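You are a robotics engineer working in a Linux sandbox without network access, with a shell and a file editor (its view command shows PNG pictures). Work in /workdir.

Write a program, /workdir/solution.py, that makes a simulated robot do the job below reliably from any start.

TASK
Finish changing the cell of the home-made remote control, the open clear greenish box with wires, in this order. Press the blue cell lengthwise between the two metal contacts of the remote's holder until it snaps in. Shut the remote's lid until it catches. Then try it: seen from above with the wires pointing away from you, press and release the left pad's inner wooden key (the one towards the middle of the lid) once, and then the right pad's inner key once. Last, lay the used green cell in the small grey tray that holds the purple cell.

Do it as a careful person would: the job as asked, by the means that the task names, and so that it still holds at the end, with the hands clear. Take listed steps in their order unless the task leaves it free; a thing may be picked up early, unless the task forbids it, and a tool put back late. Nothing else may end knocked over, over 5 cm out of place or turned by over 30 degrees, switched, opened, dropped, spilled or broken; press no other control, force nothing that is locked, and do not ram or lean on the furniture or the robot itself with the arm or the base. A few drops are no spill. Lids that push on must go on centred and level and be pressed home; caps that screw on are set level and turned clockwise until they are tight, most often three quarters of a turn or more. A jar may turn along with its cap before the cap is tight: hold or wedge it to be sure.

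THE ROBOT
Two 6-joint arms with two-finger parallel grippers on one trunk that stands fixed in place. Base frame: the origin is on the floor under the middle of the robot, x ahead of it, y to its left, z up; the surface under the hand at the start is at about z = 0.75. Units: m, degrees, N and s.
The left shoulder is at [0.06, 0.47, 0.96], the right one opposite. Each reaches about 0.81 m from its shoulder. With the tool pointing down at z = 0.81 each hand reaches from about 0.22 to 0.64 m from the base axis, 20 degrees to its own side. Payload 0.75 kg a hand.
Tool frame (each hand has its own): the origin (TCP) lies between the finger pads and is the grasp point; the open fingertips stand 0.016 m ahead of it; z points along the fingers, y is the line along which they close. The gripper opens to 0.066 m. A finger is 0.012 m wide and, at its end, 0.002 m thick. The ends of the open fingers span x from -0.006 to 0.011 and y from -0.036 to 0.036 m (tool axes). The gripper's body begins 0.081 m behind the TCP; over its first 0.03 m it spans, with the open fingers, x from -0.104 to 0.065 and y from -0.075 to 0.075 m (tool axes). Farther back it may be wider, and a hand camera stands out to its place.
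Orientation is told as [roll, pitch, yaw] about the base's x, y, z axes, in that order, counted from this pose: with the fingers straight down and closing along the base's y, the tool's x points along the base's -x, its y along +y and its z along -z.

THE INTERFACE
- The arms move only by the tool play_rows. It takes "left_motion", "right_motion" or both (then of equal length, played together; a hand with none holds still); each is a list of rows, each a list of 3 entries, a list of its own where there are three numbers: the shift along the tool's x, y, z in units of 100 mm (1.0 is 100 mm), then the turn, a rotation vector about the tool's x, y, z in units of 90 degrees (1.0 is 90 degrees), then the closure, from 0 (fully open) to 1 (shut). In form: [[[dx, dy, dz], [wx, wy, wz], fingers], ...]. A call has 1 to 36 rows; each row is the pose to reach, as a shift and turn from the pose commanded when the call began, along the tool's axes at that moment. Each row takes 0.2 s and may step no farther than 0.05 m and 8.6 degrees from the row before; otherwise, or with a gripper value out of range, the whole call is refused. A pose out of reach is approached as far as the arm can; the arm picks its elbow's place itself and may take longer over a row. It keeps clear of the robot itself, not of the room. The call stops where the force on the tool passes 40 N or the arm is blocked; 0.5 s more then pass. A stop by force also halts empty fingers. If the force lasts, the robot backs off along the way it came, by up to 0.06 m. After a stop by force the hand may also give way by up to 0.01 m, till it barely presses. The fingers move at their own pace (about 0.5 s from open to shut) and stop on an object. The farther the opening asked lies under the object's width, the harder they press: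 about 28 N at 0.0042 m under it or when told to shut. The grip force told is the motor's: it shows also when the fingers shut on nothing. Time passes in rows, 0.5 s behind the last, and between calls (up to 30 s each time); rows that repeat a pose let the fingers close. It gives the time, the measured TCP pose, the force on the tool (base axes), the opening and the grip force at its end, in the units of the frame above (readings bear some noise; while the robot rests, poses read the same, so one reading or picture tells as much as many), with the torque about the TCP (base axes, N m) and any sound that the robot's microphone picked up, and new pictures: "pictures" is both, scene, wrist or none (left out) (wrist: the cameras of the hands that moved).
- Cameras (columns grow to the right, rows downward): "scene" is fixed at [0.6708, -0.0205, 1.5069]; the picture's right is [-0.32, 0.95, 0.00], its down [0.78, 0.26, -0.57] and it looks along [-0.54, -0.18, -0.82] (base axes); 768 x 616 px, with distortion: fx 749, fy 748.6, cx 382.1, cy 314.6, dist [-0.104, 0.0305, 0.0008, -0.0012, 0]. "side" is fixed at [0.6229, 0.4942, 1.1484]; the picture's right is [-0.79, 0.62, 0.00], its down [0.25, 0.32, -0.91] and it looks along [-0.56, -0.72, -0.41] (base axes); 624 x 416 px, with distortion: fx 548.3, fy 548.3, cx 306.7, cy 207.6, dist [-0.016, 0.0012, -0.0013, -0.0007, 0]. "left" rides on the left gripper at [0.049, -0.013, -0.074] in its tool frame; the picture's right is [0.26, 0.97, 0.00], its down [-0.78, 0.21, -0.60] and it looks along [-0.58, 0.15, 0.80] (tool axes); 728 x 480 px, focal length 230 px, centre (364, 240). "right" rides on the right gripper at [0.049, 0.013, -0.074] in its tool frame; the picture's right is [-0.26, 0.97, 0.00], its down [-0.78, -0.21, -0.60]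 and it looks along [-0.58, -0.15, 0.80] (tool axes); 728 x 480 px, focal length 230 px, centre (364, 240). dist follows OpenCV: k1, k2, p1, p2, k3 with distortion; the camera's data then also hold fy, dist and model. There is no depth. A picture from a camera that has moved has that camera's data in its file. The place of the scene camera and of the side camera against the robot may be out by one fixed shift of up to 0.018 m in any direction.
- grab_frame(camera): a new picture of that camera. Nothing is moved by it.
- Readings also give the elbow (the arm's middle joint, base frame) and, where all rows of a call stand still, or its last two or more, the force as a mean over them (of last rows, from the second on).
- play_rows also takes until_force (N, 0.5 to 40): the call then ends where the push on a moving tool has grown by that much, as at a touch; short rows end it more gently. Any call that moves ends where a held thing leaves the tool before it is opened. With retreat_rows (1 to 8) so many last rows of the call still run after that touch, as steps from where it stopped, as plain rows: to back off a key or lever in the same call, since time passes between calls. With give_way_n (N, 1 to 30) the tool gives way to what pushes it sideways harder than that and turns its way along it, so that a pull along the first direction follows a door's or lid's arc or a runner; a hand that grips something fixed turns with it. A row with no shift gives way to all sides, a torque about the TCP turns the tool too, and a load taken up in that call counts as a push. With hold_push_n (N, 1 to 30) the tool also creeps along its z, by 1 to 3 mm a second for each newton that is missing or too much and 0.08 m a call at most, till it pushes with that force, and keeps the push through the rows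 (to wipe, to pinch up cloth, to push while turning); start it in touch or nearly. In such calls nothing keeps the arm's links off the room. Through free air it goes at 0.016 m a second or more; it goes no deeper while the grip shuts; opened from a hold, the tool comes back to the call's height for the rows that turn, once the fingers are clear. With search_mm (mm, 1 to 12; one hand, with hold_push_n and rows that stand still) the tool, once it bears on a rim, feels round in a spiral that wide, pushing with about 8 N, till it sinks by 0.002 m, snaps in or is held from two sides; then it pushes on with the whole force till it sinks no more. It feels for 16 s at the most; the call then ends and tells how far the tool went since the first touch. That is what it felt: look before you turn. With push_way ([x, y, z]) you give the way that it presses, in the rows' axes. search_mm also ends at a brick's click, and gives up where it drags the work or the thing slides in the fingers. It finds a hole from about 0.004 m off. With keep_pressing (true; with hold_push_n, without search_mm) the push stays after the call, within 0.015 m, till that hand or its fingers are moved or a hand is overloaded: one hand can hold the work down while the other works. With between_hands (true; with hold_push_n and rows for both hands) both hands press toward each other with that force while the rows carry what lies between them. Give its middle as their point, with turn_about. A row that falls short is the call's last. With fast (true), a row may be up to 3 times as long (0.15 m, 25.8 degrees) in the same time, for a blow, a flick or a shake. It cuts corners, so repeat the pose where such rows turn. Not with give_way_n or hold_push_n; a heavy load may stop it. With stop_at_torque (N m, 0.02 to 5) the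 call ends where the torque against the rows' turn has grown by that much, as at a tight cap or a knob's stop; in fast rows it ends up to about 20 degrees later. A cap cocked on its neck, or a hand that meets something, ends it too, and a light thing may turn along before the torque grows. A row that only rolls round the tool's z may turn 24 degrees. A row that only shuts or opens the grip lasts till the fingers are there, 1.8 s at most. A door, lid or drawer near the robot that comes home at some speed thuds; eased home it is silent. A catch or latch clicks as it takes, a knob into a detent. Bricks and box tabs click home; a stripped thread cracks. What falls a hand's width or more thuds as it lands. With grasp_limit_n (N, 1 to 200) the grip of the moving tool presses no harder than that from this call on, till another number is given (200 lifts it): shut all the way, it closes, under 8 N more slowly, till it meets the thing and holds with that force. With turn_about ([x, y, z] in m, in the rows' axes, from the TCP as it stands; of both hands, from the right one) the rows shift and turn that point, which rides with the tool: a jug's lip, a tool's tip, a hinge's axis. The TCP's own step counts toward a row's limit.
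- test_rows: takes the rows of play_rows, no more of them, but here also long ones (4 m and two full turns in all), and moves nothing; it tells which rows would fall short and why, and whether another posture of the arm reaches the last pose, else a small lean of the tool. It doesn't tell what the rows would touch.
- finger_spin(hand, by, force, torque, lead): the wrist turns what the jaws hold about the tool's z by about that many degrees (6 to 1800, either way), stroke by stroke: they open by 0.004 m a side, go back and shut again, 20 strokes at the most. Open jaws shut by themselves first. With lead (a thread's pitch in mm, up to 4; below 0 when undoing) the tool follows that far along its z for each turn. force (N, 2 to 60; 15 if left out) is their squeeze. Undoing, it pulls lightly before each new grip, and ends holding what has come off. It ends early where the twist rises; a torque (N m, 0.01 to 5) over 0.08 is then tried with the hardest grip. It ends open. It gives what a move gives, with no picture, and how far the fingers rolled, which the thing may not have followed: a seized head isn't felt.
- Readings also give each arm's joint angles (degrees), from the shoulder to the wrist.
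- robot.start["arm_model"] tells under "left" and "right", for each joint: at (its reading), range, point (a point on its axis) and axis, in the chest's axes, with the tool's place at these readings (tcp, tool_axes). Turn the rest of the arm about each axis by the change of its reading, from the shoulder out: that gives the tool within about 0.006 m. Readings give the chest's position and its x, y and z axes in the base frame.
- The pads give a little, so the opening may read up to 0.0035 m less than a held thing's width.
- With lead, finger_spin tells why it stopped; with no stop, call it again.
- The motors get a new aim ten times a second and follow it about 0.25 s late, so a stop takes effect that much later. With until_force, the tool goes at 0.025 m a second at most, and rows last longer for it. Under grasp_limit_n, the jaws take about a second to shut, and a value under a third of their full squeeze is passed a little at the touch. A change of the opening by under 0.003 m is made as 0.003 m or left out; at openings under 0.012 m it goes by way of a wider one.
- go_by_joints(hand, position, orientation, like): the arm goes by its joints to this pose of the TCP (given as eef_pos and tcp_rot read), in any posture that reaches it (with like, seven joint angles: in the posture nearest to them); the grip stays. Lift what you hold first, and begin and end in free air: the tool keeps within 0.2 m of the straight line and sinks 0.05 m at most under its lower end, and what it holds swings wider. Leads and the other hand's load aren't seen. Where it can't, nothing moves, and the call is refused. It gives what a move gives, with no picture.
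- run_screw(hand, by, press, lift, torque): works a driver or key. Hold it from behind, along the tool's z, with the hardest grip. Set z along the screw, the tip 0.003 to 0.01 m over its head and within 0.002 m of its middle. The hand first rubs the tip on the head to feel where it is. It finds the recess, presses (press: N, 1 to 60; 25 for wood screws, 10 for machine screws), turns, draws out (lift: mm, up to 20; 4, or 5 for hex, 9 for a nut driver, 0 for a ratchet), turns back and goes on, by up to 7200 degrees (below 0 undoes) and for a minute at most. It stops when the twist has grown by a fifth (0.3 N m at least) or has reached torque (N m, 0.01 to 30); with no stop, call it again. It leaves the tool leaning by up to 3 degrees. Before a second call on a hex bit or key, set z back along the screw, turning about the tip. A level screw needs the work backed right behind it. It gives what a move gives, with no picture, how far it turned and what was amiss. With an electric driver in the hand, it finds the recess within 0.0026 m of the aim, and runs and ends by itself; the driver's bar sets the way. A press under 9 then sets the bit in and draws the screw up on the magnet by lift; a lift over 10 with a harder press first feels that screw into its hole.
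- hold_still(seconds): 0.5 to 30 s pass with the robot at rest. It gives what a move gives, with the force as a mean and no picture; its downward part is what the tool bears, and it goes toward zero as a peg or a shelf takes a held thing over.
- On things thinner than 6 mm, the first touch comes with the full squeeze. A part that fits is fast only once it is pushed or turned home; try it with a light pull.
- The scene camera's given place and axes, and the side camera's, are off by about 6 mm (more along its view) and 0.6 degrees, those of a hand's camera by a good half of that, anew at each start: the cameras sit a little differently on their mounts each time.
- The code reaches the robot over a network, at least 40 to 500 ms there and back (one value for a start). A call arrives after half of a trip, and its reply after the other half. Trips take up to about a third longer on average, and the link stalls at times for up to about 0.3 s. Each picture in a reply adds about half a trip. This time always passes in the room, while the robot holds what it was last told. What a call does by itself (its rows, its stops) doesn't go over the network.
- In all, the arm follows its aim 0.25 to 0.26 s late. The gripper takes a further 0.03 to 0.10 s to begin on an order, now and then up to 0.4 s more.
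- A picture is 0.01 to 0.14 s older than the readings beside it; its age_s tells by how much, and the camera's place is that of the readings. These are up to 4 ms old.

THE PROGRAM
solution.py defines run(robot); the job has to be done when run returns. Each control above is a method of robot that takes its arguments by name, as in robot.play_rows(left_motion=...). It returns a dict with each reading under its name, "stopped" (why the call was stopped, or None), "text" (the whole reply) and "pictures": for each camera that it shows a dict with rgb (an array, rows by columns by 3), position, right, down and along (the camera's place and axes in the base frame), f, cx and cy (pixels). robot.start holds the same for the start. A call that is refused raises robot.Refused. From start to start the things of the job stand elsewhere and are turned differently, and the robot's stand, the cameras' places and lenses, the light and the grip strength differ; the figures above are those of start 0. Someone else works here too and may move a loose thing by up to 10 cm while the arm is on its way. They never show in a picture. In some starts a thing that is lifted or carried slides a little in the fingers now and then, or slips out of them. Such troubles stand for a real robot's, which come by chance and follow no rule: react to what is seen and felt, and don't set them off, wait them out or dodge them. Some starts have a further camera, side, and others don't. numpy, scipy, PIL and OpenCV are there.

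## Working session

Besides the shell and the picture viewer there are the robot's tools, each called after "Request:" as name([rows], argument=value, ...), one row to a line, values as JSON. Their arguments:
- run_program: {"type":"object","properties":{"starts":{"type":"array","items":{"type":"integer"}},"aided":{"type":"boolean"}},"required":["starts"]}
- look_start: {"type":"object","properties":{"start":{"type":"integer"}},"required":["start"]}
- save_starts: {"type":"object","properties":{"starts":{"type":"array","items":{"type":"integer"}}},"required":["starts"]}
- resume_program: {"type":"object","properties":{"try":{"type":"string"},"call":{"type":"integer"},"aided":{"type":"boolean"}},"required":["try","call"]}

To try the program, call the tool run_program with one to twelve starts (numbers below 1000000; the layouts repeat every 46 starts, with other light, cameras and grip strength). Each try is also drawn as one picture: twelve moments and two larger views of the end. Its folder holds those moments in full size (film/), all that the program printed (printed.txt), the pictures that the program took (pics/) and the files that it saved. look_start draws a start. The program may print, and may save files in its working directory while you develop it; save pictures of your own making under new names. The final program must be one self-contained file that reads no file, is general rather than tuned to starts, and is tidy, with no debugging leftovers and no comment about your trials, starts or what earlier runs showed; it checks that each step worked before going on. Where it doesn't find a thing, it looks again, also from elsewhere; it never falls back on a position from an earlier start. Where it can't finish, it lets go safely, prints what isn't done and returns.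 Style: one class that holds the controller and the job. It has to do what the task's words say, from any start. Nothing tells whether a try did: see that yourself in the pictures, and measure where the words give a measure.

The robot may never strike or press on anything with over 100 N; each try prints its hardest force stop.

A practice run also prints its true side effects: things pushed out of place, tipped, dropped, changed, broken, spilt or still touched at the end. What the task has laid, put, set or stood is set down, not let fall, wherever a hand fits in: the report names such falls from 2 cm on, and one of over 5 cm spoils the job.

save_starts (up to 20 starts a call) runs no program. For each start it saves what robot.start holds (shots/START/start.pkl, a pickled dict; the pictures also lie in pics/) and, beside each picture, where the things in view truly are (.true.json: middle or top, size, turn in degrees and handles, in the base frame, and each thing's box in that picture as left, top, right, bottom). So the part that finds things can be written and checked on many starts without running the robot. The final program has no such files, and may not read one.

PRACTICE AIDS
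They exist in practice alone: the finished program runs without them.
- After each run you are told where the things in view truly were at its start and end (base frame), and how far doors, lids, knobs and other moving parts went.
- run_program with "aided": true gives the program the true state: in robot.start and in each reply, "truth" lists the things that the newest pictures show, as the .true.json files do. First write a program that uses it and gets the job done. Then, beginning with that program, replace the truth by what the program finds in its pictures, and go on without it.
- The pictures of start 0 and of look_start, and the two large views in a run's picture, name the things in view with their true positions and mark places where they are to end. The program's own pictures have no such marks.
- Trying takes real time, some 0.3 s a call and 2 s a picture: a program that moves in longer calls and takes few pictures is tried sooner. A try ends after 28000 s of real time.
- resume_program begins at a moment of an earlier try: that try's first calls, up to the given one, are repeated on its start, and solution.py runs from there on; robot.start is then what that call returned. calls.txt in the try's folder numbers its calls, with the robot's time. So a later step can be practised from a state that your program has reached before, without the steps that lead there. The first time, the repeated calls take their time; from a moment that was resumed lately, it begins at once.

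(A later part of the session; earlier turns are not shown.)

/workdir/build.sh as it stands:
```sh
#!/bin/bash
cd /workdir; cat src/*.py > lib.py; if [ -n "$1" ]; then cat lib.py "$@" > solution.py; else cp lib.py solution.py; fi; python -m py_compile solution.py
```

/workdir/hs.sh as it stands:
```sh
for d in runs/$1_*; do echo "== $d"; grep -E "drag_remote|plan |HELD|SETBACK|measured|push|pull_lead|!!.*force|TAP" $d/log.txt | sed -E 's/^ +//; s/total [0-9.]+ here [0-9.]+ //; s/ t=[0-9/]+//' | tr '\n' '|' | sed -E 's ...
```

Request:
run_program(starts=[680,670,656,682,174,210,164,657], aided=true)

```text
start 680: the program ran to its end; ended at 235 s after 179 calls; force stops 0; side effects: none; picture: runs/091_start680/film.png
truly, at the start (base frame, m): remote control middle [0.421, -0.132, 0.76], turned -101.0 degrees; remote control lid middle [0.361, -0.119, 0.792], turned to 120.2 degrees (shut 0.0, open 125.0); left pad inner key middle [0.357, -0.101, 0.795], slid to -0.0 (shut 0.0, open 0.002); right pad inner key middle [0.348, -0.14, 0.797], slid to -0.0 (shut 0.0, open 0.002); lithium cell middle [0.305, -0.007, 0.757], turned 118.0 degrees; cell tray top [0.39, 0.1, 0.753], turned -90.0 degrees; right pad forward key middle [0.339, -0.151, 0.809], slid to -0.0 (shut 0.0, open 0.002); right pad outer key middle [0.343, -0.165, 0.796], slid to -0.0 (shut 0.0, open 0.002); near gear motor flag middle [0.426, -0.233, 0.755], turned to 0.0 degrees (shut 0.0, open 360.0); near gear motor middle [0.449, -0.23, 0.755], turned 99.0 degrees; right pad reverse key middle [0.353, -0.153, 0.785], slid to -0.0 (shut 0.0, open 0.002); spare motor middle [0.435, -0.41, 0.758], turned -30.0 degrees; near small motor flag middle [0.443, -0.209,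 0.758], turned to -0.0 degrees (shut 0.0, open 360.0); near small motor middle [0.448, -0.21, 0.758], turned 81.0 degrees; wire snippet middle [0.46, -0.38, 0.751], turned -70.0 degrees; lithium cell middle [0.414, 0.1, 0.761], turned -89.0 degrees
truly, at the end (base frame, m): remote control middle [0.442, -0.121, 0.76], turned -112.0 degrees; remote control lid middle [0.44, -0.119, 0.77], turned to -0.0 degrees (shut 0.0, open 125.0); left pad inner key middle [0.453, -0.105, 0.775], slid to -0.0 (shut 0.0, open 0.002); right pad inner key middle [0.44, -0.144, 0.775], slid to -0.0 (shut 0.0, open 0.002); lithium cell middle [0.391, 0.1, 0.761], turned 90.0 degrees; cell tray top [0.392, 0.1, 0.753], turned -90.0 degrees; spare motor middle [0.435, -0.41, 0.758], turned -30.0 degrees; wire snippet middle [0.415, -0.469, 0.751], turned -20.0 degrees; craft stick offcut middle [0.425, 0.5, 0.751], turned -18.0 degrees; spare motor middle [0.44, -0.51, 0.758], turned -110.0 degrees; wire snippet middle [0.46, -0.38, 0.751], turned -70.0 degrees; craft stick offcut middle [0.425, 0.302, 0.751], turned 10.0 degrees; solder coil middle [0.49, -0.44, 0.754], turned -90.0 degrees; cardboard plate middle [0.5, 0.39, 0.751], turned -86.0 degrees; near gear motor flag middle [0.426, -0.231, 0.755], turned to 0.0 degrees (shut 0.0, open 360.0); near gear motor middle [0.448, -0.233, 0.755], turned 87.0 degrees
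truly, parts that move: remote control lid turns from 0 (shut) to 125 (open) degrees: 120.2 at the start, -0 to 122.9 on the way, -0 at the end; left pad inner key slides from 0 (shut) to 2 (open) mm: -0 at the start, -0 to 1.5 on the way, -0 at the end; right pad inner key slides from 0 (shut) to 2 (open) mm: -0 at the start, -0 to 1.5 on the way, -0 at the end; right pad forward key slides from 0 (shut) to 2 (open) mm: -0 at the start, -0 to -0 on the way, -0 at the end; right pad outer key slides from 0 (shut) to 2 (open) mm: -0 at the start, -0 to -0 on the way, -0 at the end; near gear motor flag turns from 0 (shut) to 360 (open) degrees: 0 at the start, 0 to 0 on the way, 0 at the end; right pad reverse key slides from 0 (shut) to 2 (open) mm: -0 at the start, -0 to -0 on the way, -0 at the end; near small motor flag turns from 0 (shut) to 360 (open) degrees: -0 at the start, -0 to 44427.2 on the way, 44427.2 at the end
The job is done.

start 670: the program ran to its end; ended at 283 s after 174 calls; force stops 0; side effects: none; picture: runs/091_start670/film.png
truly, at the start (base frame, m): remote control middle [0.43, -0.091, 0.76], turned -75.0 degrees; remote control lid middle [0.371, -0.106, 0.792], turned to 120.2 degrees (shut 0.0, open 125.0); left pad inner key middle [0.359, -0.091, 0.795], slid to -0.0 (shut 0.0, open 0.002); right pad inner key middle [0.368, -0.131, 0.797], slid to -0.0 (shut 0.0, open 0.002); lithium cell middle [0.303, 0.047, 0.757], turned 63.0 degrees; cell tray top [0.39, 0.1, 0.753], turned -90.0 degrees; left pad outer key middle [0.351, -0.064, 0.797], slid to -0.0 (shut 0.0, open 0.002); left pad forward key middle [0.348, -0.08, 0.808], slid to -0.0 (shut 0.0, open 0.002); lithium cell middle [0.414, 0.1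, 0.761], turned -89.0 degrees; cell tray middle [0.39, 0.1, 0.757], turned -90.0 degrees; left pad reverse key middle [0.361, -0.076, 0.785], slid to -0.0 (shut 0.0, open 0.002); right pad forward key middle [0.365, -0.145, 0.809], slid to -0.0 (shut 0.0, open 0.002); right pad outer key middle [0.375, -0.154, 0.796], slid to -0.0 (shut 0.0, open 0.002); right pad reverse key middle [0.378, -0.14, 0.785], slid to -0.0 (shut 0.0, open 0.002); lithium cell middle [0.35, -0.17, 0.757], turned -90.0 degrees; craft stick middle [0.49, 0.185, 0.751], turned -87.0 degrees
truly, at the end (base frame, m): remote control middle [0.45, -0.081, 0.76], turned -80.0 degrees; remote control lid middle [0.449, -0.081, 0.77], turned to -0.0 degrees (shut 0.0, open 125.0); left pad inner key middle [0.452, -0.062, 0.775], slid to -0.0 (shut 0.0, open 0.002); right pad inner key middle [0.461, -0.102, 0.775], slid to -0.0 (shut 0.0, open 0.002); lithium cell middle [0.391, 0.097, 0.761], turned -90.0 degrees; cell tray top [0.39, 0.1, 0.753], turned -90.0 degrees; spare motor middle [0.435, -0.41, 0.758], turned -30.0 degrees; craft stick offcut middle [0.425, 0.5, 0.751], turned -18.0 degrees; spare motor middle [0.44, -0.51, 0.758], turned -110.0 degrees; craft stick offcut middle [0.425, 0.302, 0.751], turned 10.0 degrees; solder coil middle [0.49, -0.44, 0.754], turned -90.0 degrees; cardboard plate middle [0.5, 0.39, 0.751], turned -86.0 degrees; craft stick middle [0.49, 0.266, 0.751], turned -82.0 degrees; cardboard plate middle [0.5, 0.57, 0.751], turned -97.0 degrees; craft stick middle [0.504, 0.239, 0.751], turned -87.0 degrees; brass tip cleaner middle [0.575, -0.415, 0.761], turned -90.0 degrees
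truly, parts that move: remote control lid turns from 0 (shut) to 125 (open) degrees: 120.2 at the start, -0 to 122.5 on the way, -0 at the end; left pad inner key slides from 0 (shut) to 2 (open) mm: -0 at the start, -0 to 1.5 on the way, -0 at the end; right pad inner key slides from 0 (shut) to 2 (open) mm: -0 at the start, -0 to 1.5 on the way, -0 at the end; left pad outer key slides from 0 (shut) to 2 (open) mm: -0 at the start, -0 to -0 on the way, -0 at the end; left pad forward key slides from 0 (shut) to 2 (open) mm: -0 at the start, -0 to -0 on the way, -0 at the end; left pad reverse key slides from 0 (shut) to 2 (open) mm: -0 at the start, -0 to -0 on the way, -0 at the end; right pad forward key slides from 0 (shut) to 2 (open) mm: -0 at the start, -0 to -0 on the way, -0 at the end; right pad outer key slides from 0 (shut) to 2 (open) mm: -0 at the start, -0 to -0 on the way, -0 at the end
The job is done.

start 656: the program ran to its end; ended at 266 s after 175 calls; force stops 0; side effects: none; picture: runs/091_start656/film.png
truly, at the start (base frame, m): remote control middle [0.391, -0.203, 0.76], turned -87.0 degrees; remote control lid middle [0.33, -0.205, 0.792], turned to 120.2 degrees (shut 0.0, open 125.0); left pad inner key middle [0.321, -0.188, 0.795], slid to -0.0 (shut 0.0, open 0.002); right pad inner key middle [0.322, -0.228, 0.797], slid to -0.0 (shut 0.0, open 0.002); lithium cell middle [0.273, -0.023, 0.757], turned 107.0 degrees; cell tray top [0.34, 0.05, 0.753], turned -90.0 degrees; lithium cell middle [0.364, 0.05, 0.761], turned -89.0 degrees; cell tray middle [0.34, 0.05, 0.757], turned -90.0 degrees; right pad forward key middle [0.316, -0.241, 0.809], slid to -0.0 (shut 0.0, open 0.002); right pad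 outer key middle [0.324, -0.253, 0.796], slid to -0.0 (shut 0.0, open 0.002); left pad outer key middle [0.319, -0.16, 0.797], slid to -0.0 (shut 0.0, open 0.002); left pad forward key middle [0.314, -0.175, 0.808], slid to -0.0 (shut 0.0, open 0.002); right pad reverse key middle [0.33, -0.24, 0.785], slid to -0.0 (shut 0.0, open 0.002); left pad reverse key middle [0.327, -0.173, 0.785], slid to -0.0 (shut 0.0, open 0.002); craft stick middle [0.44, 0.135, 0.751], turned -87.0 degrees; spare motor shaft middle [0.394, -0.444, 0.758], turned to -0.0 degrees (shut 0.0, open 360.0)
truly, at the end (base frame, m): remote control middle [0.427, -0.207, 0.76], turned -88.0 degrees; remote control lid middle [0.425, -0.206, 0.77], turned to -0.0 degrees (shut 0.0, open 125.0); left pad inner key middle [0.431, -0.188, 0.775], slid to -0.0 (shut 0.0, open 0.002); right pad inner key middle [0.434, -0.229, 0.775], slid to -0.0 (shut 0.0, open 0.002); lithium cell middle [0.336, 0.052, 0.761], turned 90.0 degrees; cell tray top [0.339, 0.05, 0.753], turned -90.0 degrees; spare motor middle [0.385, -0.46, 0.758], turned -30.0 degrees; spare motor shaft middle [0.394, -0.444, 0.758], turned to -0.0 degrees (shut 0.0, open 360.0); craft stick offcut middle [0.375, 0.45, 0.751], turned -18.0 degrees; solder coil middle [0.44, -0.49, 0.754], turned -90.0 degrees; spare motor middle [0.39, -0.56, 0.758], turned -110.0 degrees; near gear motor flag middle [0.421, -0.3, 0.755], turned to 0.0 degrees (shut 0.0, open 360.0); cardboard plate middle [0.45, 0.34, 0.751], turned -86.0 degrees; cardboard plate middle [0.45, 0.52, 0.751], turned -97.0 degrees; near gear motor middle [0.442, -0.291, 0.755], turned 114.0 degrees; craft stick offcut middle [0.375, 0.252, 0.751], turned 10.0 degrees
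truly, parts that move: remote control lid turns from 0 (shut) to 125 (open) degrees: 120.2 at the start, -0 to 122.2 on the way, -0 at the end; left pad inner key slides from 0 (shut) to 2 (open) mm: -0 at the start, -0 to 1.5 on the way, -0 at the end; right pad inner key slides from 0 (shut) to 2 (open) mm: -0 at the start, -0 to 1.5 on the way, -0 at the end; right pad forward key slides from 0 (shut) to 2 (open) mm: -0 at the start, -0 to -0 on the way, -0 at the end; right pad outer key slides from 0 (shut) to 2 (open) mm: -0 at the start, -0 to -0 on the way, -0 at the end; left pad outer key slides from 0 (shut) to 2 (open) mm: -0 at the start, -0 to -0 on the way, -0 at the end; left pad forward key slides from 0 (shut) to 2 (open) mm: -0 at the start, -0 to -0 on the way, -0 at the end; right pad reverse key slides from 0 (shut) to 2 (open) mm: -0 at the start, -0 to -0 on the way, -0 at the end
The job is done.

start 682: the program ran to its end; ended at 260 s after 176 calls; force stops 0; side effects: none; picture: runs/091_start682/film.png
truly, at the start (base frame, m): remote control middle [0.477, -0.172, 0.76], turned -85.0 degrees; remote control lid middle [0.416, -0.176, 0.792], turned to 120.2 degrees (shut 0.0, open 125.0); left pad inner key middle [0.407, -0.159, 0.795], slid to -0.0 (shut 0.0, open 0.002); right pad inner key middle [0.409, -0.199, 0.797], slid to -0.0 (shut 0.0, open 0.002); lithium cell middle [0.382, 0.019, 0.757], turned 24.0 degrees; cell tray top [0.44, 0.1, 0.753], turned -90.0 degrees; left pad outer key middle [0.404, -0.131, 0.797], slid to -0.0 (shut 0.0, open 0.002); left pad forward key middle [0.399, -0.146, 0.808], slid to -0.0 (shut 0.0, open 0.002); cell tray middle [0.44, 0.1, 0.757], turned -90.0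 degrees; lithium cell middle [0.464, 0.1, 0.761], turned -89.0 degrees; left pad reverse key middle [0.412, -0.145, 0.785], slid to -0.0 (shut 0.0, open 0.002); right pad forward key middle [0.404, -0.213, 0.809], slid to -0.0 (shut 0.0, open 0.002); right pad outer key middle [0.412, -0.224, 0.796], slid to -0.0 (shut 0.0, open 0.002); right pad reverse key middle [0.417, -0.211, 0.785], slid to -0.0 (shut 0.0, open 0.002); lithium cell middle [0.4, -0.17, 0.757], turned -90.0 degrees; spare motor middle [0.485, -0.41, 0.758], turned -30.0 degrees
truly, at the end (base frame, m): remote control middle [0.516, -0.181, 0.76], turned -82.0 degrees; remote control lid middle [0.515, -0.181, 0.77], turned to -0.0 degrees (shut 0.0, open 125.0); left pad inner key middle [0.518, -0.162, 0.775], slid to -0.0 (shut 0.0, open 0.002); right pad inner key middle [0.526, -0.202, 0.775], slid to -0.0 (shut 0.0, open 0.002); lithium cell middle [0.439, 0.099, 0.761], turned 90.0 degrees; cell tray top [0.44, 0.1, 0.753], turned -90.0 degrees; spare motor middle [0.485, -0.41, 0.758], turned -30.0 degrees; craft stick offcut middle [0.475, 0.5, 0.751], turned -18.0 degrees; spare motor middle [0.49, -0.51, 0.758], turned -110.0 degrees; craft stick offcut middle [0.475, 0.302, 0.751], turned 10.0 degrees; wire snippet middle [0.51, -0.379, 0.751], turned -70.0 degrees; solder coil middle [0.54, -0.44, 0.754], turned -90.0 degrees; cardboard plate middle [0.55, 0.39, 0.751], turned -86.0 degrees; near gear motor flag middle [0.51, -0.268, 0.755], turned to 0.0 degrees (shut 0.0, open 360.0); near gear motor middle [0.531, -0.258, 0.755], turned 116.0 degrees; right pad reverse key middle [0.514, -0.216, 0.775], slid to -0.0 (shut 0.0, open 0.002)
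truly, parts that move: remote control lid turns from 0 (shut) to 125 (open) degrees: 120.2 at the start, -0 to 122.5 on the way, -0 at the end; left pad inner key slides from 0 (shut) to 2 (open) mm: -0 at the start, -0 to 1.5 on the way, -0 at the end; right pad inner key slides from 0 (shut) to 2 (open) mm: -0 at the start, -0 to 1.5 on the way, -0 at the end; left pad outer key slides from 0 (shut) to 2 (open) mm: -0 at the start, -0 to -0 on the way, -0 at the end; left pad forward key slides from 0 (shut) to 2 (open) mm: -0 at the start, -0 to -0 on the way, -0 at the end; left pad reverse key slides from 0 (shut) to 2 (open) mm: -0 at the start, -0 to -0 on the way, -0 at the end; right pad forward key slides from 0 (shut) to 2 (open) mm: -0 at the start, -0 to -0 on the way, -0 at the end; right pad outer key slides from 0 (shut) to 2 (open) mm: -0 at the start, -0 to -0 on the way, -0 at the end
Setback: the blue cell is not where it was.
The job is done.

start 174: the program ran to its end; ended at 228 s after 166 calls; force stops 0; side effects: none; picture: runs/091_start174/film.png
truly, at the start (base frame, m): remote control middle [0.421, -0.132, 0.76], turned -101.0 degrees; remote control lid middle [0.361, -0.119, 0.792], turned to 120.2 degrees (shut 0.0, open 125.0); left pad inner key middle [0.357, -0.101, 0.795], slid to -0.0 (shut 0.0, open 0.002); right pad inner key middle [0.348, -0.14, 0.797], slid to -0.0 (shut 0.0, open 0.002); lithium cell middle [0.305, -0.007, 0.757], turned 118.0 degrees; cell tray top [0.39, 0.1, 0.753], turned -90.0 degrees; left pad forward key middle [0.353, -0.086, 0.808], slid to -0.0 (shut 0.0, open 0.002); left pad outer key middle [0.362, -0.073, 0.797], slid to -0.0 (shut 0.0, open 0.002); near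 gear motor flag middle [0.426, -0.233, 0.755], turned to 0.0 degrees (shut 0.0, open 360.0); near gear motor middle [0.449, -0.23, 0.755], turned 99.0 degrees; lithium cell middle [0.414, 0.1, 0.761], turned -89.0 degrees; cell tray middle [0.39, 0.1, 0.757], turned -90.0 degrees; near small motor middle [0.448, -0.21, 0.758], turned 81.0 degrees; near small motor flag middle [0.443, -0.209, 0.758], turned to -0.0 degrees (shut 0.0, open 360.0); right pad outer key middle [0.343, -0.165, 0.796], slid to -0.0 (shut 0.0, open 0.002); right pad forward key middle [0.339, -0.151, 0.809], slid to -0.0 (shut 0.0, open 0.002)
truly, at the end (base frame, m): remote control middle [0.441, -0.118, 0.76], turned -110.0 degrees; remote control lid middle [0.44, -0.117, 0.77], turned to -0.0 degrees (shut 0.0, open 125.0); left pad inner key middle [0.452, -0.103, 0.775], slid to -0.0 (shut 0.0, open 0.002); right pad inner key middle [0.44, -0.141, 0.775], slid to -0.0 (shut 0.0, open 0.002); lithium cell middle [0.389, 0.101, 0.761], turned 90.0 degrees; cell tray top [0.39, 0.1, 0.753], turned -90.0 degrees; spare motor middle [0.435, -0.41, 0.758], turned -30.0 degrees; wire snippet middle [0.415, -0.469, 0.751], turned -20.0 degrees; spare motor middle [0.44, -0.51, 0.758], turned -110.0 degrees; wire snippet middle [0.46, -0.38, 0.751], turned -70.0 degrees; craft stick offcut middle [0.425, 0.302, 0.751], turned 10.0 degrees; solder coil middle [0.49, -0.44, 0.754], turned -90.0 degrees; near gear motor flag middle [0.426, -0.234, 0.755], turned to 0.0 degrees (shut 0.0, open 360.0); near gear motor middle [0.448, -0.23, 0.755], turned 99.0 degrees; craft stick middle [0.49, 0.266, 0.751], turned -82.0 degrees; near small motor flag middle [0.443, -0.209, 0.758], turned to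 48714.6 degrees (shut 0.0, open 360.0)
truly, parts that move: remote control lid turns from 0 (shut) to 125 (open) degrees: 120.2 at the start, -0 to 122.3 on the way, -0 at the end; left pad inner key slides from 0 (shut) to 2 (open) mm: -0 at the start, -0 to 1.5 on the way, -0 at the end; right pad inner key slides from 0 (shut) to 2 (open) mm: -0 at the start, -0 to 1.5 on the way, -0 at the end; left pad forward key slides from 0 (shut) to 2 (open) mm: -0 at the start, -0 to -0 on the way, -0 at the end; left pad outer key slides from 0 (shut) to 2 (open) mm: -0 at the start, -0 to -0 on the way, -0 at the end; near gear motor flag turns from 0 (shut) to 360 (open) degrees: 0 at the start, 0 to 0 on the way, 0 at the end; near small motor flag turns from 0 (shut) to 360 (open) degrees: -0 at the start, -0 to 48714.6 on the way, 48714.6 at the end; right pad outer key slides from 0 (shut) to 2 (open) mm: -0 at the start, -0 to -0 on the way, -0 at the end
The job is done.

start 210: the program ran to its end; ended at 269 s after 179 calls; force stops 0; side effects: none; picture: runs/091_start210/film.png
truly, at the start (base frame, m): remote control middle [0.43, -0.091, 0.76], turned -75.0 degrees; remote control lid middle [0.371, -0.106, 0.792], turned to 120.2 degrees (shut 0.0, open 125.0); left pad inner key middle [0.359, -0.091, 0.795], slid to -0.0 (shut 0.0, open 0.002); right pad inner key middle [0.368, -0.131, 0.797], slid to -0.0 (shut 0.0, open 0.002); lithium cell middle [0.303, 0.047, 0.757], turned 63.0 degrees; cell tray top [0.39, 0.1, 0.753], turned -90.0 degrees; right pad forward key middle [0.365, -0.145, 0.809], slid to -0.0 (shut 0.0, open 0.002); right pad outer key middle [0.375, -0.154, 0.796], slid to -0.0 (shut 0.0, open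 0.002); right pad reverse key middle [0.378, -0.14, 0.785], slid to -0.0 (shut 0.0, open 0.002); left pad forward key middle [0.348, -0.08, 0.808], slid to -0.0 (shut 0.0, open 0.002); lithium cell middle [0.35, -0.17, 0.757], turned -90.0 degrees; left pad outer key middle [0.351, -0.064, 0.797], slid to -0.0 (shut 0.0, open 0.002); left pad reverse key middle [0.361, -0.076, 0.785], slid to -0.0 (shut 0.0, open 0.002); near gear motor flag middle [0.48, -0.18, 0.755], turned to 0.0 degrees (shut 0.0, open 360.0); near small motor flag middle [0.484, -0.15, 0.758], turned to -0.0 degrees (shut 0.0, open 360.0); near small motor middle [0.489, -0.149, 0.758], turned 107.0 degrees
truly, at the end (base frame, m): remote control middle [0.455, -0.085, 0.76], turned -79.0 degrees; remote control lid middle [0.454, -0.084, 0.77], turned to -0.0 degrees (shut 0.0, open 125.0); left pad inner key middle [0.457, -0.066, 0.775], slid to -0.0 (shut 0.0, open 0.002); right pad inner key middle [0.466, -0.105, 0.775], slid to -0.0 (shut 0.0, open 0.002); lithium cell middle [0.39, 0.098, 0.761], turned -90.0 degrees; cell tray top [0.39, 0.1, 0.753], turned -90.0 degrees; spare motor middle [0.435, -0.41, 0.758], turned -30.0 degrees; wire snippet middle [0.415, -0.469, 0.751], turned -20.0 degrees; craft stick offcut middle [0.425, 0.5, 0.751], turned -18.0 degrees; spare motor middle [0.44, -0.51, 0.758], turned -110.0 degrees; craft stick offcut middle [0.425, 0.302, 0.751], turned 10.0 degrees; wire snippet middle [0.46, -0.38, 0.751], turned -70.0 degrees; solder coil middle [0.49, -0.44, 0.754], turned -90.0 degrees; cardboard plate middle [0.5, 0.39, 0.751], turned -86.0 degrees; craft stick middle [0.49, 0.266, 0.751], turned -82.0 degrees; cardboard plate middle [0.5, 0.57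, 0.751], turned -97.0 degrees
truly, parts that move: remote control lid turns from 0 (shut) to 125 (open) degrees: 120.2 at the start, -0 to 122.8 on the way, -0 at the end; left pad inner key slides from 0 (shut) to 2 (open) mm: -0 at the start, -0 to 1.5 on the way, -0 at the end; right pad inner key slides from 0 (shut) to 2 (open) mm: -0 at the start, -0 to 1.5 on the way, -0 at the end; right pad forward key slides from 0 (shut) to 2 (open) mm: -0 at the start, -0 to -0 on the way, -0 at the end; right pad outer key slides from 0 (shut) to 2 (open) mm: -0 at the start, -0 to -0 on the way, -0 at the end; right pad reverse key slides from 0 (shut) to 2 (open) mm: -0 at the start, -0 to -0 on the way, -0 at the end; left pad forward key slides from 0 (shut) to 2 (open) mm: -0 at the start, -0 to -0 on the way, -0 at the end; left pad outer key slides from 0 (shut) to 2 (open) mm: -0 at the start, -0 to -0 on the way, -0 at the end
The job is done.

start 164: the program ran to its end; ended at 265 s after 181 calls; force stops 0; side effects: none; picture: runs/091_start164/film.png
truly, at the start (base frame, m): remote control middle [0.43, -0.091, 0.76], turned -75.0 degrees; remote control lid middle [0.371, -0.106, 0.792], turned to 120.2 degrees (shut 0.0, open 125.0); left pad inner key middle [0.359, -0.091, 0.795], slid to -0.0 (shut 0.0, open 0.002); right pad inner key middle [0.368, -0.13, 0.797], slid to -0.0 (shut 0.0, open 0.002); lithium cell middle [0.303, 0.047, 0.757], turned 63.0 degrees; cell tray top [0.39, 0.1, 0.753], turned -90.0 degrees; right pad forward key middle [0.365, -0.145, 0.809], slid to -0.0 (shut 0.0, open 0.002); right pad outer key middle [0.375, -0.154, 0.796], slid to -0.0 (shut 0.0, open 0.002); right pad reverse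 key middle [0.378, -0.14, 0.785], slid to -0.0 (shut 0.0, open 0.002); lithium cell middle [0.35, -0.17, 0.757], turned -90.0 degrees; wire snippet middle [0.46, -0.379, 0.751], turned -70.0 degrees; spare motor middle [0.435, -0.41, 0.758], turned -30.0 degrees; near gear motor flag middle [0.48, -0.18, 0.755], turned to 0.0 degrees (shut 0.0, open 360.0); left pad forward key middle [0.348, -0.08, 0.808], slid to -0.0 (shut 0.0, open 0.002); near gear motor middle [0.498, -0.167, 0.755], turned 125.0 degrees; near small motor flag middle [0.484, -0.15, 0.758], turned to -0.0 degrees (shut 0.0, open 360.0)
truly, at the end (base frame, m): remote control middle [0.459, -0.078, 0.76], turned -80.0 degrees; remote control lid middle [0.457, -0.077, 0.77], turned to -0.0 degrees (shut 0.0, open 125.0); left pad inner key middle [0.461, -0.059, 0.775], slid to -0.0 (shut 0.0, open 0.002); right pad inner key middle [0.469, -0.098, 0.775], slid to -0.0 (shut 0.0, open 0.002); lithium cell middle [0.389, 0.099, 0.761], turned -90.0 degrees; cell tray top [0.39, 0.1, 0.753], turned -90.0 degrees; spare motor middle [0.435, -0.41, 0.758], turned -30.0 degrees; wire snippet middle [0.415, -0.469, 0.751], turned -20.0 degrees; craft stick offcut middle [0.425, 0.5, 0.751], turned -18.0 degrees; spare motor middle [0.44, -0.51, 0.758], turned -110.0 degrees; craft stick offcut middle [0.425, 0.302, 0.751], turned 10.0 degrees; wire snippet middle [0.46, -0.379, 0.751], turned -70.0 degrees; solder coil middle [0.49, -0.44, 0.754], turned -90.0 degrees; cardboard plate middle [0.5, 0.39, 0.751], turned -86.0 degrees; craft stick middle [0.49, 0.266, 0.751], turned -82.0 degrees; cardboard plate middle [0.5, 0.57, 0.751], turned -97.0 degrees
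truly, parts that move: remote control lid turns from 0 (shut) to 125 (open) degrees: 120.2 at the start, -0 to 122.5 on the way, -0 at the end; left pad inner key slides from 0 (shut) to 2 (open) mm: -0 at the start, -0 to 1.5 on the way, -0 at the end; right pad inner key slides from 0 (shut) to 2 (open) mm: -0 at the start, -0 to 1.5 on the way, -0 at the end; right pad forward key slides from 0 (shut) to 2 (open) mm: -0 at the start, -0 to -0 on the way, -0 at the end; right pad outer key slides from 0 (shut) to 2 (open) mm: -0 at the start, -0 to -0 on the way, -0 at the end; right pad reverse key slides from 0 (shut) to 2 (open) mm: -0 at the start, -0 to -0 on the way, -0 at the end; near gear motor flag turns from 0 (shut) to 360 (open) degrees: 0 at the start, 0 to 0 on the way, 0 at the end; left pad forward key slides from 0 (shut) to 2 (open) mm: -0 at the start, -0 to -0 on the way, -0 at the end
The job is done.

start 657: the program ran to its end; ended at 233 s after 159 calls; force stops 0; side effects: none; picture: runs/091_start657/film.png
truly, at the start (base frame, m): remote control middle [0.389, -0.119, 0.76], turned -3.0 degrees; remote control lid middle [0.385, -0.18, 0.792], turned to 120.2 degrees (shut 0.0, open 125.0); left pad inner key middle [0.367, -0.187, 0.795], slid to -0.0 (shut 0.0, open 0.002); right pad inner key middle [0.407, -0.19, 0.797], slid to -0.0 (shut 0.0, open 0.002); lithium cell middle [0.248, 0.044, 0.757], turned 22.0 degrees; cell tray top [0.34, 0.1, 0.753], turned -90.0 degrees; left pad forward key middle [0.353, -0.193, 0.808], slid to -0.0 (shut 0.0, open 0.002); right pad forward key middle [0.42, -0.197, 0.809], slid to -0.0 (shut 0.0, open 0.002); left pad outer key middle [0.339, -0.186, 0.797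], slid to -0.0 (shut 0.0, open 0.002); right pad outer key middle [0.432, -0.191, 0.796], slid to -0.0 (shut 0.0, open 0.002); left pad reverse key middle [0.353, -0.18, 0.785], slid to -0.0 (shut 0.0, open 0.002); right pad reverse key middle [0.419, -0.184, 0.785], slid to -0.0 (shut 0.0, open 0.002); spare motor middle [0.385, -0.41, 0.758], turned -30.0 degrees; lithium cell middle [0.3, -0.17, 0.757], turned -90.0 degrees; lithium cell middle [0.364, 0.1, 0.761], turned -89.0 degrees; cell tray middle [0.34, 0.1, 0.757], turned -90.0 degrees
truly, at the end (base frame, m): remote control middle [0.388, -0.106, 0.76], turned -4.0 degrees; remote control lid middle [0.387, -0.108, 0.77], turned to -0.0 degrees (shut 0.0, open 125.0); left pad inner key middle [0.37, -0.1, 0.775], slid to -0.0 (shut 0.0, open 0.002); right pad inner key middle [0.41, -0.101, 0.775], slid to -0.0 (shut 0.0, open 0.002); lithium cell middle [0.339, 0.1, 0.761], turned 90.0 degrees; cell tray top [0.34, 0.1, 0.753], turned -90.0 degrees; spare motor middle [0.385, -0.41, 0.758], turned -30.0 degrees; craft stick offcut middle [0.375, 0.5, 0.751], turned -18.0 degrees; spare motor middle [0.39, -0.51, 0.758], turned -110.0 degrees; craft stick offcut middle [0.375, 0.302, 0.751], turned 10.0 degrees; solder coil middle [0.44, -0.44, 0.754], turned -90.0 degrees; cardboard plate middle [0.45, 0.39, 0.751], turned -86.0 degrees; craft stick middle [0.44, 0.266, 0.751], turned -82.0 degrees; cardboard plate middle [0.45, 0.57, 0.751], turned -97.0 degrees; brass tip cleaner middle [0.525, -0.415, 0.761], turned -90.0 degrees; craft stick middle [0.454, 0.239, 0.751], turned -87.0 degrees
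truly, parts that move: remote control lid turns from 0 (shut) to 125 (open) degrees: 120.2 at the start, -0 to 121.5 on the way, -0 at the end; left pad inner key slides from 0 (shut) to 2 (open) mm: -0 at the start, -0 to 1.5 on the way, -0 at the end; right pad inner key slides from 0 (shut) to 2 (open) mm: -0 at the start, -0 to 1.5 on the way, -0 at the end; left pad forward key slides from 0 (shut) to 2 (open) mm: -0 at the start, -0 to -0 on the way, -0 at the end; right pad forward key slides from 0 (shut) to 2 (open) mm: -0 at the start, -0 to -0 on the way, -0 at the end; left pad outer key slides from 0 (shut) to 2 (open) mm: -0 at the start, -0 to -0 on the way, -0 at the end; right pad outer key slides from 0 (shut) to 2 (open) mm: -0 at the start, -0 to -0 on the way, -0 at the end; left pad reverse key slides from 0 (shut) to 2 (open) mm: -0 at the start, -0 to -0 on the way, -0 at the end
The job is done.
```

```bash
cd /workdir; bash hs.sh 091 700; sed -n 1,50p runs/091_start682/log.txt | cut -c1-190
```

```text
== runs/091_start164
drag_remote|P|+3.5 -2.6,-0.0,20.5 -11d tip13 T-3.4,22|+3.5 0.7,0.5,20.1 -10d tip12 T0.7,21|+3.5 1.7,1.7,20.7 -9d tip13 T1.8,22|+2.5 0.8,0.7,16.6 -1d tip10 T0.7,18|+2.5 0.7,1.5,17.5 -0d tip11 T1.5,19|+2.5 0.7,2.8,17.7 -0d tip11 T0.6,19|M 0.71 [  0.1 -22.6  13.6] [57.3 -0.1 -2.1]|push 12 'snap' 0.0 L4|push 10 'click' 0 L9|T|T|P|

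== runs/091_start174
drag_remote|P|+3.5 -2.4,1.5,20.1 -9d tip14 T-2.3,21|+3.5 0.1,0.8,21.8 -8d tip16 T1.2,23|+3.5 1.2,1.0,20.9 -7d tip15 T1.2,22|+2.5 0.4,1.9,17.0 -1d tip12 T1.5,18|M 0.68 [  0.2 -22.4  14. ] [57.3  0.4 -0. ]|push 12 'snap' 0.0 L4|push 10 'click' 0 L8|T|T|P|

== runs/091_start210
drag_remote|plan right side 1.0 off -0 pitch -4 roll 0|+3.5 1.4,-0.2,19.7 -11d tip14 T1.1,21|+3.5 1.6,0.9,19.2 -10d tip14 T0.9,20|+2.5 0.9,-0.9,14.6 -1d tip10 T1.5,16|+2.5 0.9,-1.5,14.9 -1d tip10 T1.3,16|+2.5 0.9,-0.4,16.9 -0d tip12 T0.3,18|M 0.61 [  0.2 -22.7  13.7] [57.3 -0.9 -1.4]|push 12 'snap' 0.0 L4|push 10 'click' 0 L10|T|T|P|

== runs/091_start656
drag_remote|P|+3.5 -2.0,0.6,20.3 -11d tip14 T-1.0,22|+3.5 1.1,1.3,21.4 -10d tip15 T2.0,23|+3.5 1.2,2.7,20.4 -9d tip14 T1.7,22|+2.5 0.3,3.0,17.1 -0d tip12 T0.7,19|+2.5 0.2,2.7,16.6 -0d tip11 T1.3,19|M 0.66 [  0.2 -22.3  14.2] [57.3 -1.2 -0.2]|push 12 'snap' 0.0 L1|push 10 'click' 0 L9|T|T|P|

== runs/091_start657
plan right side -1.0 off -0 pitch -4 roll 5|-3.5 0.6,1.9,20.3 13d tip14 T1.0,21|-3.5 -1.2,1.1,20.8 11d tip15 T-0.9,21|-3.5 -2.4,1.5,20.7 10d tip15 T-1.9,21|-2.5 -1.3,-1.2,17.3 1d tip11 T-1.7,18|M 0.99 [ -0.6 -22.3  14.5] [57.3  0.6  2.3]|push 12 'snap' -0.0 L3|push 10 '' 0 L13|push 16 'click' 0 L5|T|T|plan left side 1.0 off -0 pitch -4 roll 0|

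== runs/091_start670
drag_remote|plan right side 1.0 off -0 pitch -4 roll 0|+3.5 -0.8,-0.9,20.3 -11d tip15 T-1.0,22|+3.5 1.7,-0.5,19.7 -10d tip14 T2.1,21|+3.5 1.7,-0.0,19.8 -9d tip14 T0.7,21|+2.5 0.9,-2.1,15.7 -2d tip11 T0.5,17|M 0.73 [  0.1 -22.5  13.3] [57.3 -0.2 -1.8]|push 12 'snap' 0.0 L4|push 10 'click' 0 L11|T|T|P|

== runs/091_start680
drag_remote|P|+3.5 -4.5,0.5,21.5 -11d tip16 T-5.1,23|+3.5 -2.9,0.6,20.7 -10d tip16 T-3.8,22|+3.5 0.1,1.3,21.0 -9d tip16 T-0.1,22|+3.5 1.8,1.2,21.3 -7d tip16 T2.1,22|+3.5 1.6,1.8,21.0 -6d tip16 T2.1,22|+2.5 1.0,0.3,17.3 -1d tip12 T0.3,18|M 0.66 [  0.1 -22.5  13.8] [57.3  0.2 -1.1]|push 12 'snap' 0.0 L3|push 10 'click' 0 L9|T|T|P|

== runs/091_start682
SETBACK 34.9 RuntimeError('the blue cell is not where it was')|drag_remote|plan right side 1.0 off 0 pitch 0 roll 10|+3.5 1.8,0.0,20.8 -11d tip15 T1.7,22|+3.5 1.7,0.3,20.3 -10d tip14 T1.4,21|+2.5 0.6,1.7,17.8 -1d tip12 T-0.2,19|M 0.62 [  0.1 -22.8  13.9] [57.2 -3.2  0.5]|push 12 'snap' -0.0 L4|push 10 'click' 0 L4|T|T|P|

calibrate left t=1/0
     move left 3.6 9 err [-1.1  2.3  6.5] str 0.576 lean 55
calibrate right t=11/6
     move right 13.9 9 err [-1.6 -1.3  5.2] str 0.576 lean 55
     move right 20.2 10 err [1.4 1.9 2.3] str 0.566 lean 0
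inspect remote t=20/12
 survey remote t=20/12
   4 scene remote [0.57, 0.62] 1.0s at[ 477.8 -164.6  759.7] vs true[0.8 7.4 9.7] lid 120 rc [ 477 -172] -85
   5 right remote [0.85] 0.1s d[-4.8 -7.2 -8.2] tip[  5.2   0.3 102.2] lid 120 rc [ 477 -172] -85
place_remote t=25/18
 inspect blue t=25/18
  survey blue t=25/18
     move right 29.9 16 err [0.5 0.1 5.6] str 0.566 lean 0
   6 scene blue [0.53, 1.0] 0.1s at[ 412.3 -155.8  754.5] vs true[12.3 14.2 -2.5]
   7 right blue [0.35] 0.0s NOT FOUND
SETBACK 34.9 RuntimeError('the blue cell is not where it was')
recover t=35/24
inspect remote t=35/24
   8 right remote [0.85] 0.1s d[0.4 0.2 0.3] tip[ 12.6  -4.2 102.1] lid 120 rc [ 477 -172] -85
place_remote t=42/28
 inspect blue t=42/28
  survey blue t=42/28
     move right 46.7 15 err [1.2 2.1 4.6] str 0.566 lean 0
   9 side blue [0.94] 0.0s at[ 391.9 -159.3  756.5] vs true[-8.1 10.7 -0.5]
   10 right blue [1.0] 0.0s d[  1.4 -10.5   0.5] tip[22.4 13.4 94.8]
 drag_remote t=50/33
     move right 57.1 26 err [-0.1 -0.5 -5. ] str 0.812 lean 3
   11 right remote [0.78] 0.1s d[ 2.  -2.9 -1. ] tip[ -0.9 -24.1  61.8] lid 120 rc [ 477 -172] -85
   12 right remote [0.76] 0.1s d[ 1. -1. -0.] tip[ -1.1 -23.5  36.5] lid 120 rc [ 477 -172] -85
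     move right 60.9 3 err [ 2.  -3.4 -0.3] str 0.820 lean 2
   13 right remote [0.7] 0.1s d[ 0.8 -0.8  0.8] tip[  3.8 -21.   16.8] lid 120 rc [ 477 -172] -85
   14 right remote [0.67] 0.1s d[ 0.4 -0.5 -0.1] tip[  0.5 -23.5   6.6] lid 120 rc [ 477 -172] -85
     move right 68.8 9 err [-0.7 -4.1 -4.8] str 0.895 lean 3
  inspect remote t=69/50
     move right 69.9 1 err [ 1.8 -2.9  1. ] str 0.897 lean 0
   15 right remote [0.85] 0.1s d[-5.2  8.8  2.6] tip[ 23.7   2.1 104.6] lid 121 rc [ 511 -172] -84
 inspect blue t=70/51
   16 right blue [1.0] 0.0s d[-0.6  0.2  1.7] tip[ 5.4 12.8 97.2]
find_plus_end right t=75/57
     groove 16 axis [0. 1.] -0.19
pick blue t=75/57
   plan right total 0.8 here 0.4 side 1.0 off 0 pitch 0 roll 10
   17 right blue [1.0] 0.0s d[ 3.3 -5.  -5.5] tip[ -1.7 -18.1 102.1]
   18 right blue [1.0] 0.0s d[ 2.4 -1.8  2.1] tip[-1.2 -9.2 43.4]
   19 right blue [1.0] 0.0s d[ 1.4 -0.7  1.4] tip[-0.8 -2.3 13.7]
   20 right blue [0.93] 0.0s d[ 0.9 -0.4  0. ] tip[-1.2  1.9 -4.1]
     held 21 [1.0] 0.0126 [ 1.5  0.  -4.9] 1.8 taken [ 1.3  0.  -4.4] 1.1
insert right t=89/68
 lower right remote t=89/68
     move right 96.1 6 err [-2.5  1.7 -1.2] str 0.842 lean 10
```

```bash
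cd /workdir; ./build.sh; cp solution.py old/clean_092.py; cp -r src old/src_092; awk 'length>130{print FILENAME": "FNR": "length}' solution.py
```

```text
(no output)
```

Request:
run_program(starts=[692,693,694,695,696,697,698,699,700,701,702,703], aided=false)

```text
start 692: the program ran to its end; ended at 288 s after 201 calls; force stops 0; side effects: none; picture: runs/092_start692/film.png
truly, at the start (base frame, m): remote control middle [0.515, 0.109, 0.76], turned 143.0 degrees; remote control lid middle [0.552, 0.157, 0.792], turned to 120.2 degrees (shut 0.0, open 125.0); left pad inner key middle [0.571, 0.153, 0.795], slid to -0.0 (shut 0.0, open 0.002); right pad inner key middle [0.539, 0.178, 0.797], slid to -0.0 (shut 0.0, open 0.002); lithium cell middle [0.3, 0.096, 0.757], turned -161.0 degrees; cell tray top [0.39, 0.15, 0.753], turned -90.0 degrees; lithium cell middle [0.35, -0.12, 0.757], turned -90.0 degrees; right pad forward key middle [0.533, 0.191, 0.809], slid to -0.0 (shut 0.0, open 0.002); right pad outer key middle [0.519, 0.193, 0.796], slid to -0.0 (shut 0.0, open 0.002); green and black wire middle [0.389, 0.024, 0.753]; blue and red wire middle [0.388, 0.025, 0.753]; craft stick offcut middle [0.425, 0.352, 0.751], turned 10.0 degrees; craft stick middle [0.49, 0.316, 0.751], turned -82.0 degrees; craft stick middle [0.504, 0.289, 0.751], turned -87.0 degrees; craft stick middle [0.497, 0.262, 0.751], turned -80.0 degrees; right pad reverse key middle [0.525, 0.179, 0.785], slid to -0.0 (shut 0.0, open 0.002)
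truly, at the end (base frame, m): remote control middle [0.503, 0.106, 0.76], turned 145.0 degrees; remote control lid middle [0.505, 0.107, 0.77], turned to -0.0 degrees (shut 0.0, open 125.0); left pad inner key middle [0.516, 0.091, 0.775], slid to -0.0 (shut 0.0, open 0.002); right pad inner key middle [0.482, 0.113, 0.775], slid to -0.0 (shut 0.0, open 0.002); lithium cell middle [0.391, 0.148, 0.761], turned 90.0 degrees; cell tray top [0.391, 0.149, 0.753], turned -90.0 degrees; craft stick offcut middle [0.425, 0.352, 0.751], turned 10.0 degrees; spare motor middle [0.44, -0.46, 0.758], turned -110.0 degrees; spare motor middle [0.435, -0.36, 0.758], turned -30.0 degrees; craft stick offcut middle [0.425, 0.55, 0.751], turned -18.0 degrees; cardboard plate middle [0.5, 0.44, 0.751], turned -86.0 degrees; solder coil middle [0.49, -0.39, 0.754], turned -90.0 degrees; craft stick middle [0.49, 0.316, 0.751], turned -82.0 degrees; craft stick middle [0.504, 0.289, 0.751], turned -87.0 degrees; craft stick middle [0.497, 0.262, 0.751], turned -80.0 degrees; pliers middle [0.455, -0.632, 0.756], turned -78.0 degrees
truly, parts that move: remote control lid turns from 0 (shut) to 125 (open) degrees: 120.2 at the start, -0 to 121.8 on the way, -0 at the end; left pad inner key slides from 0 (shut) to 2 (open) mm: -0 at the start, -0 to 1.5 on the way, -0 at the end; right pad inner key slides from 0 (shut) to 2 (open) mm: -0 at the start, -0 to 1.5 on the way, -0 at the end; right pad forward key slides from 0 (shut) to 2 (open) mm: -0 at the start, -0 to -0 on the way, -0 at the end; right pad outer key slides from 0 (shut) to 2 (open) mm: -0 at the start, -0 to -0 on the way, -0 at the end; right pad reverse key slides from 0 (shut) to 2 (open) mm: -0 at the start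, -0 to -0 on the way, -0 at the end; far small motor flag turns from 0 (shut) to 360 (open) degrees: 0 at the start, 0 to 47350 on the way, 47350 at the end; far gear motor flag turns from 0 (shut) to 360 (open) degrees: -0 at the start, -0 to -0 on the way, -0 at the end
The job is done.

start 693: the program ran to its end; ended at 328 s after 188 calls; force stops 0; side effects: none; picture: runs/092_start693/film.png
truly, at the start (base frame, m): remote control middle [0.568, 0.149, 0.762], turned 6.0 degrees; remote control lid middle [0.574, 0.085, 0.789], turned to 122.0 degrees (shut 0.0, open 125.0); left pad inner key middle [0.557, 0.075, 0.792], slid to -0.0 (shut 0.0, open 0.002); right pad inner key middle [0.597, 0.079, 0.793], slid to -0.0 (shut 0.0, open 0.002); lithium cell middle [0.308, 0.162, 0.757], turned -49.0 degrees; cell tray top [0.39, 0.2, 0.753], turned -90.0 degrees; craft stick offcut middle [0.425, 0.402, 0.751], turned 10.0 degrees; lithium cell middle [0.35, -0.07, 0.757], turned -90.0 degrees; craft stick middle [0.49, 0.366, 0.751], turned -82.0 degrees; craft stick middle [0.497, 0.312, 0.751], turned -80.0 degrees; craft stick middle [0.504, 0.339, 0.751], turned -87.0 degrees; craft stick middle [0.49, 0.285, 0.751], turned -87.0 degrees; lithium cell middle [0.414, 0.2, 0.761], turned -89.0 degrees; cell tray middle [0.39, 0.2, 0.757], turned -90.0 degrees; far small motor middle [0.554, 0.255, 0.758], turned -169.0 degrees; far small motor flag middle [0.555, 0.25, 0.758], turned to -0.0 degrees (shut 0.0, open 360.0)
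truly, at the end (base frame, m): remote control middle [0.562, 0.158, 0.761], turned -2.0 degrees; remote control lid middle [0.561, 0.157, 0.772], turned to -0.0 degrees (shut 0.0, open 125.0); left pad inner key middle [0.544, 0.164, 0.777], slid to -0.0 (shut 0.0, open 0.002); right pad inner key middle [0.584, 0.164, 0.777], slid to -0.0 (shut 0.0, open 0.002); lithium cell middle [0.389, 0.202, 0.761], turned 90.0 degrees; cell tray top [0.39, 0.2, 0.753], turned -90.0 degrees; craft stick offcut middle [0.425, 0.402, 0.751], turned 10.0 degrees; spare motor middle [0.44, -0.41, 0.758], turned -110.0 degrees; spare motor middle [0.435, -0.31, 0.758], turned -30.0 degrees; craft stick middle [0.49, 0.366, 0.751], turned -82.0 degrees; solder coil middle [0.49, -0.34, 0.754], turned -90.0 degrees; pliers middle [0.454, -0.582, 0.756], turned -78.0 degrees; cardboard plate middle [0.5, 0.49, 0.751], turned -86.0 degrees; craft stick middle [0.504, 0.339, 0.751], turned -87.0 degrees; craft stick offcut middle [0.425, 0.6, 0.751], turned -18.0 degrees; craft stick middle [0.497, 0.312, 0.751], turned -80.0 degrees
truly, parts that move: remote control lid turns from 0 (shut) to 125 (open) degrees: 122 at the start, -0 to 124.7 on the way, -0 at the end; left pad inner key slides from 0 (shut) to 2 (open) mm: -0 at the start, -0 to 1.5 on the way, -0 at the end; right pad inner key slides from 0 (shut) to 2 (open) mm: -0 at the start, -0 to 1.5 on the way, -0 at the end; far small motor flag turns from 0 (shut) to 360 (open) degrees: -0 at the start, -0 to 73723 on the way, 73723 at the end; left pad forward key slides from 0 (shut) to 2 (open) mm: -0 at the start, -0 to -0 on the way, -0 at the end; right pad forward key slides from 0 (shut) to 2 (open) mm: -0 at the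 start, -0 to -0 on the way, -0 at the end; left pad reverse key slides from 0 (shut) to 2 (open) mm: -0 at the start, -0 to -0 on the way, -0 at the end; left pad outer key slides from 0 (shut) to 2 (open) mm: -0 at the start, -0 to -0 on the way, -0 at the end
Setback: the green cell has moved.
The job is done.

start 694: the program ran to its end; ended at 319 s after 182 calls; force stops 0; side effects: none; picture: runs/092_start694/film.png
truly, at the start (base frame, m): remote control middle [0.34, -0.123, 0.76], turned 101.0 degrees; remote control lid middle [0.4, -0.111, 0.792], turned to 120.2 degrees (shut 0.0, open 125.0); left pad inner key middle [0.411, -0.127, 0.795], slid to -0.0 (shut 0.0, open 0.002); right pad inner key middle [0.404, -0.087, 0.797], slid to -0.0 (shut 0.0, open 0.002); lithium cell middle [0.247, 0.02, 0.757], turned -177.0 degrees; cell tray top [0.34, 0.05, 0.753], turned -90.0 degrees; right pad forward key middle [0.408, -0.073, 0.809], slid to -0.0 (shut 0.0, open 0.002); right pad outer key middle [0.398, -0.063, 0.796], slid to -0.0 (shut 0.0, open 0.002); lithium cell middle [0.364, 0.05, 0.761], turned -89.0 degrees; cell tray middle [0.34, 0.05, 0.757], turned -90.0 degrees; right pad reverse key middle [0.395, -0.077, 0.785], slid to -0.0 (shut 0.0, open 0.002); near gear motor flag middle [0.295, -0.032, 0.755], turned to 0.0 degrees (shut 0.0, open 360.0); near gear motor middle [0.276, -0.043, 0.755], turned -58.0 degrees; near small motor flag middle [0.289, -0.061, 0.758], turned to -0.0 degrees (shut 0.0, open 360.0); near small motor middle [0.284, -0.062, 0.758], turned -76.0 degrees; left pad forward key middle [0.421, -0.139, 0.808], slid to -0.0 (shut 0.0, open 0.002)
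truly, at the end (base frame, m): remote control middle [0.334, -0.132, 0.76], turned 100.0 degrees; remote control lid middle [0.336, -0.133, 0.77], turned to -0.0 degrees (shut 0.0, open 125.0); left pad inner key middle [0.332, -0.151, 0.775], slid to -0.0 (shut 0.0, open 0.002); right pad inner key middle [0.324, -0.112, 0.775], slid to -0.0 (shut 0.0, open 0.002); lithium cell middle [0.338, 0.049, 0.761], turned -90.0 degrees; cell tray top [0.34, 0.05, 0.753], turned -90.0 degrees; spare motor middle [0.385, -0.46, 0.758], turned -30.0 degrees; craft stick offcut middle [0.375, 0.45, 0.751], turned -18.0 degrees; wire snippet middle [0.41, -0.43, 0.751], turned -70.0 degrees; solder coil middle [0.44, -0.49, 0.754], turned -90.0 degrees; spare motor middle [0.39, -0.56, 0.758], turned -110.0 degrees; cardboard plate middle [0.45, 0.34, 0.751], turned -86.0 degrees; cardboard plate middle [0.45, 0.52, 0.751], turned -97.0 degrees; craft stick offcut middle [0.375, 0.252, 0.751], turned 10.0 degrees; brass tip cleaner middle [0.525, -0.465, 0.761], turned -90.0 degrees; left pad outer key middle [0.335, -0.179, 0.775], slid to -0.0 (shut 0.0, open 0.002)
truly, parts that move: remote control lid turns from 0 (shut) to 125 (open) degrees: 120.2 at the start, -0 to 122.3 on the way, -0 at the end; left pad inner key slides from 0 (shut) to 2 (open) mm: -0 at the start, -0 to 1.5 on the way, -0 at the end; right pad inner key slides from 0 (shut) to 2 (open) mm: -0 at the start, -0 to 1.5 on the way, -0 at the end; right pad forward key slides from 0 (shut) to 2 (open) mm: -0 at the start, -0 to -0 on the way, -0 at the end; right pad outer key slides from 0 (shut) to 2 (open) mm: -0 at the start, -0 to -0 on the way, -0 at the end; right pad reverse key slides from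 0 (shut) to 2 (open) mm: -0 at the start, -0 to -0 on the way, -0 at the end; near gear motor flag turns from 0 (shut) to 360 (open) degrees: 0 at the start, 0 to 0 on the way, 0 at the end; near small motor flag turns from 0 (shut) to 360 (open) degrees: -0 at the start, -0 to 55730.2 on the way, 55730.2 at the end
The job is done.

start 695: the program ran to its end; ended at 194 s after 150 calls; force stops 0; side effects: none; picture: runs/092_start695/film.png
truly, at the start (base frame, m): remote control middle [0.401, -0.044, 0.76], turned -139.0 degrees; remote control lid middle [0.361, 0.003, 0.792], turned to 120.2 degrees (shut 0.0, open 125.0); left pad inner key middle [0.369, 0.02, 0.795], slid to -0.0 (shut 0.0, open 0.002); right pad inner key middle [0.338, -0.006, 0.797], slid to -0.0 (shut 0.0, open 0.002); lithium cell middle [0.291, 0.015, 0.757], turned 98.0 degrees; cell tray top [0.39, 0.1, 0.753], turned -90.0 degrees; left pad forward key middle [0.375, 0.034, 0.808], slid to -0.0 (shut 0.0, open 0.002); green and black wire middle [0.457, -0.186, 0.753]; blue and red wire middle [0.456, -0.186, 0.753]; left pad outer key middle [0.39, 0.039, 0.797], slid to -0.0 (shut 0.0, open 0.002); right pad forward key middle [0.324, -0.009, 0.809], slid to -0.0 (shut 0.0, open 0.002); blue and red wire middle [0.448, -0.151, 0.753]; green and black wire middle [0.447, -0.149, 0.754]; lithium cell middle [0.35, -0.17, 0.757], turned -90.0 degrees; spare motor middle [0.435, -0.41, 0.758], turned -30.0 degrees; far gear motor middle [0.443, -0.141, 0.755], turned 31.0 degrees
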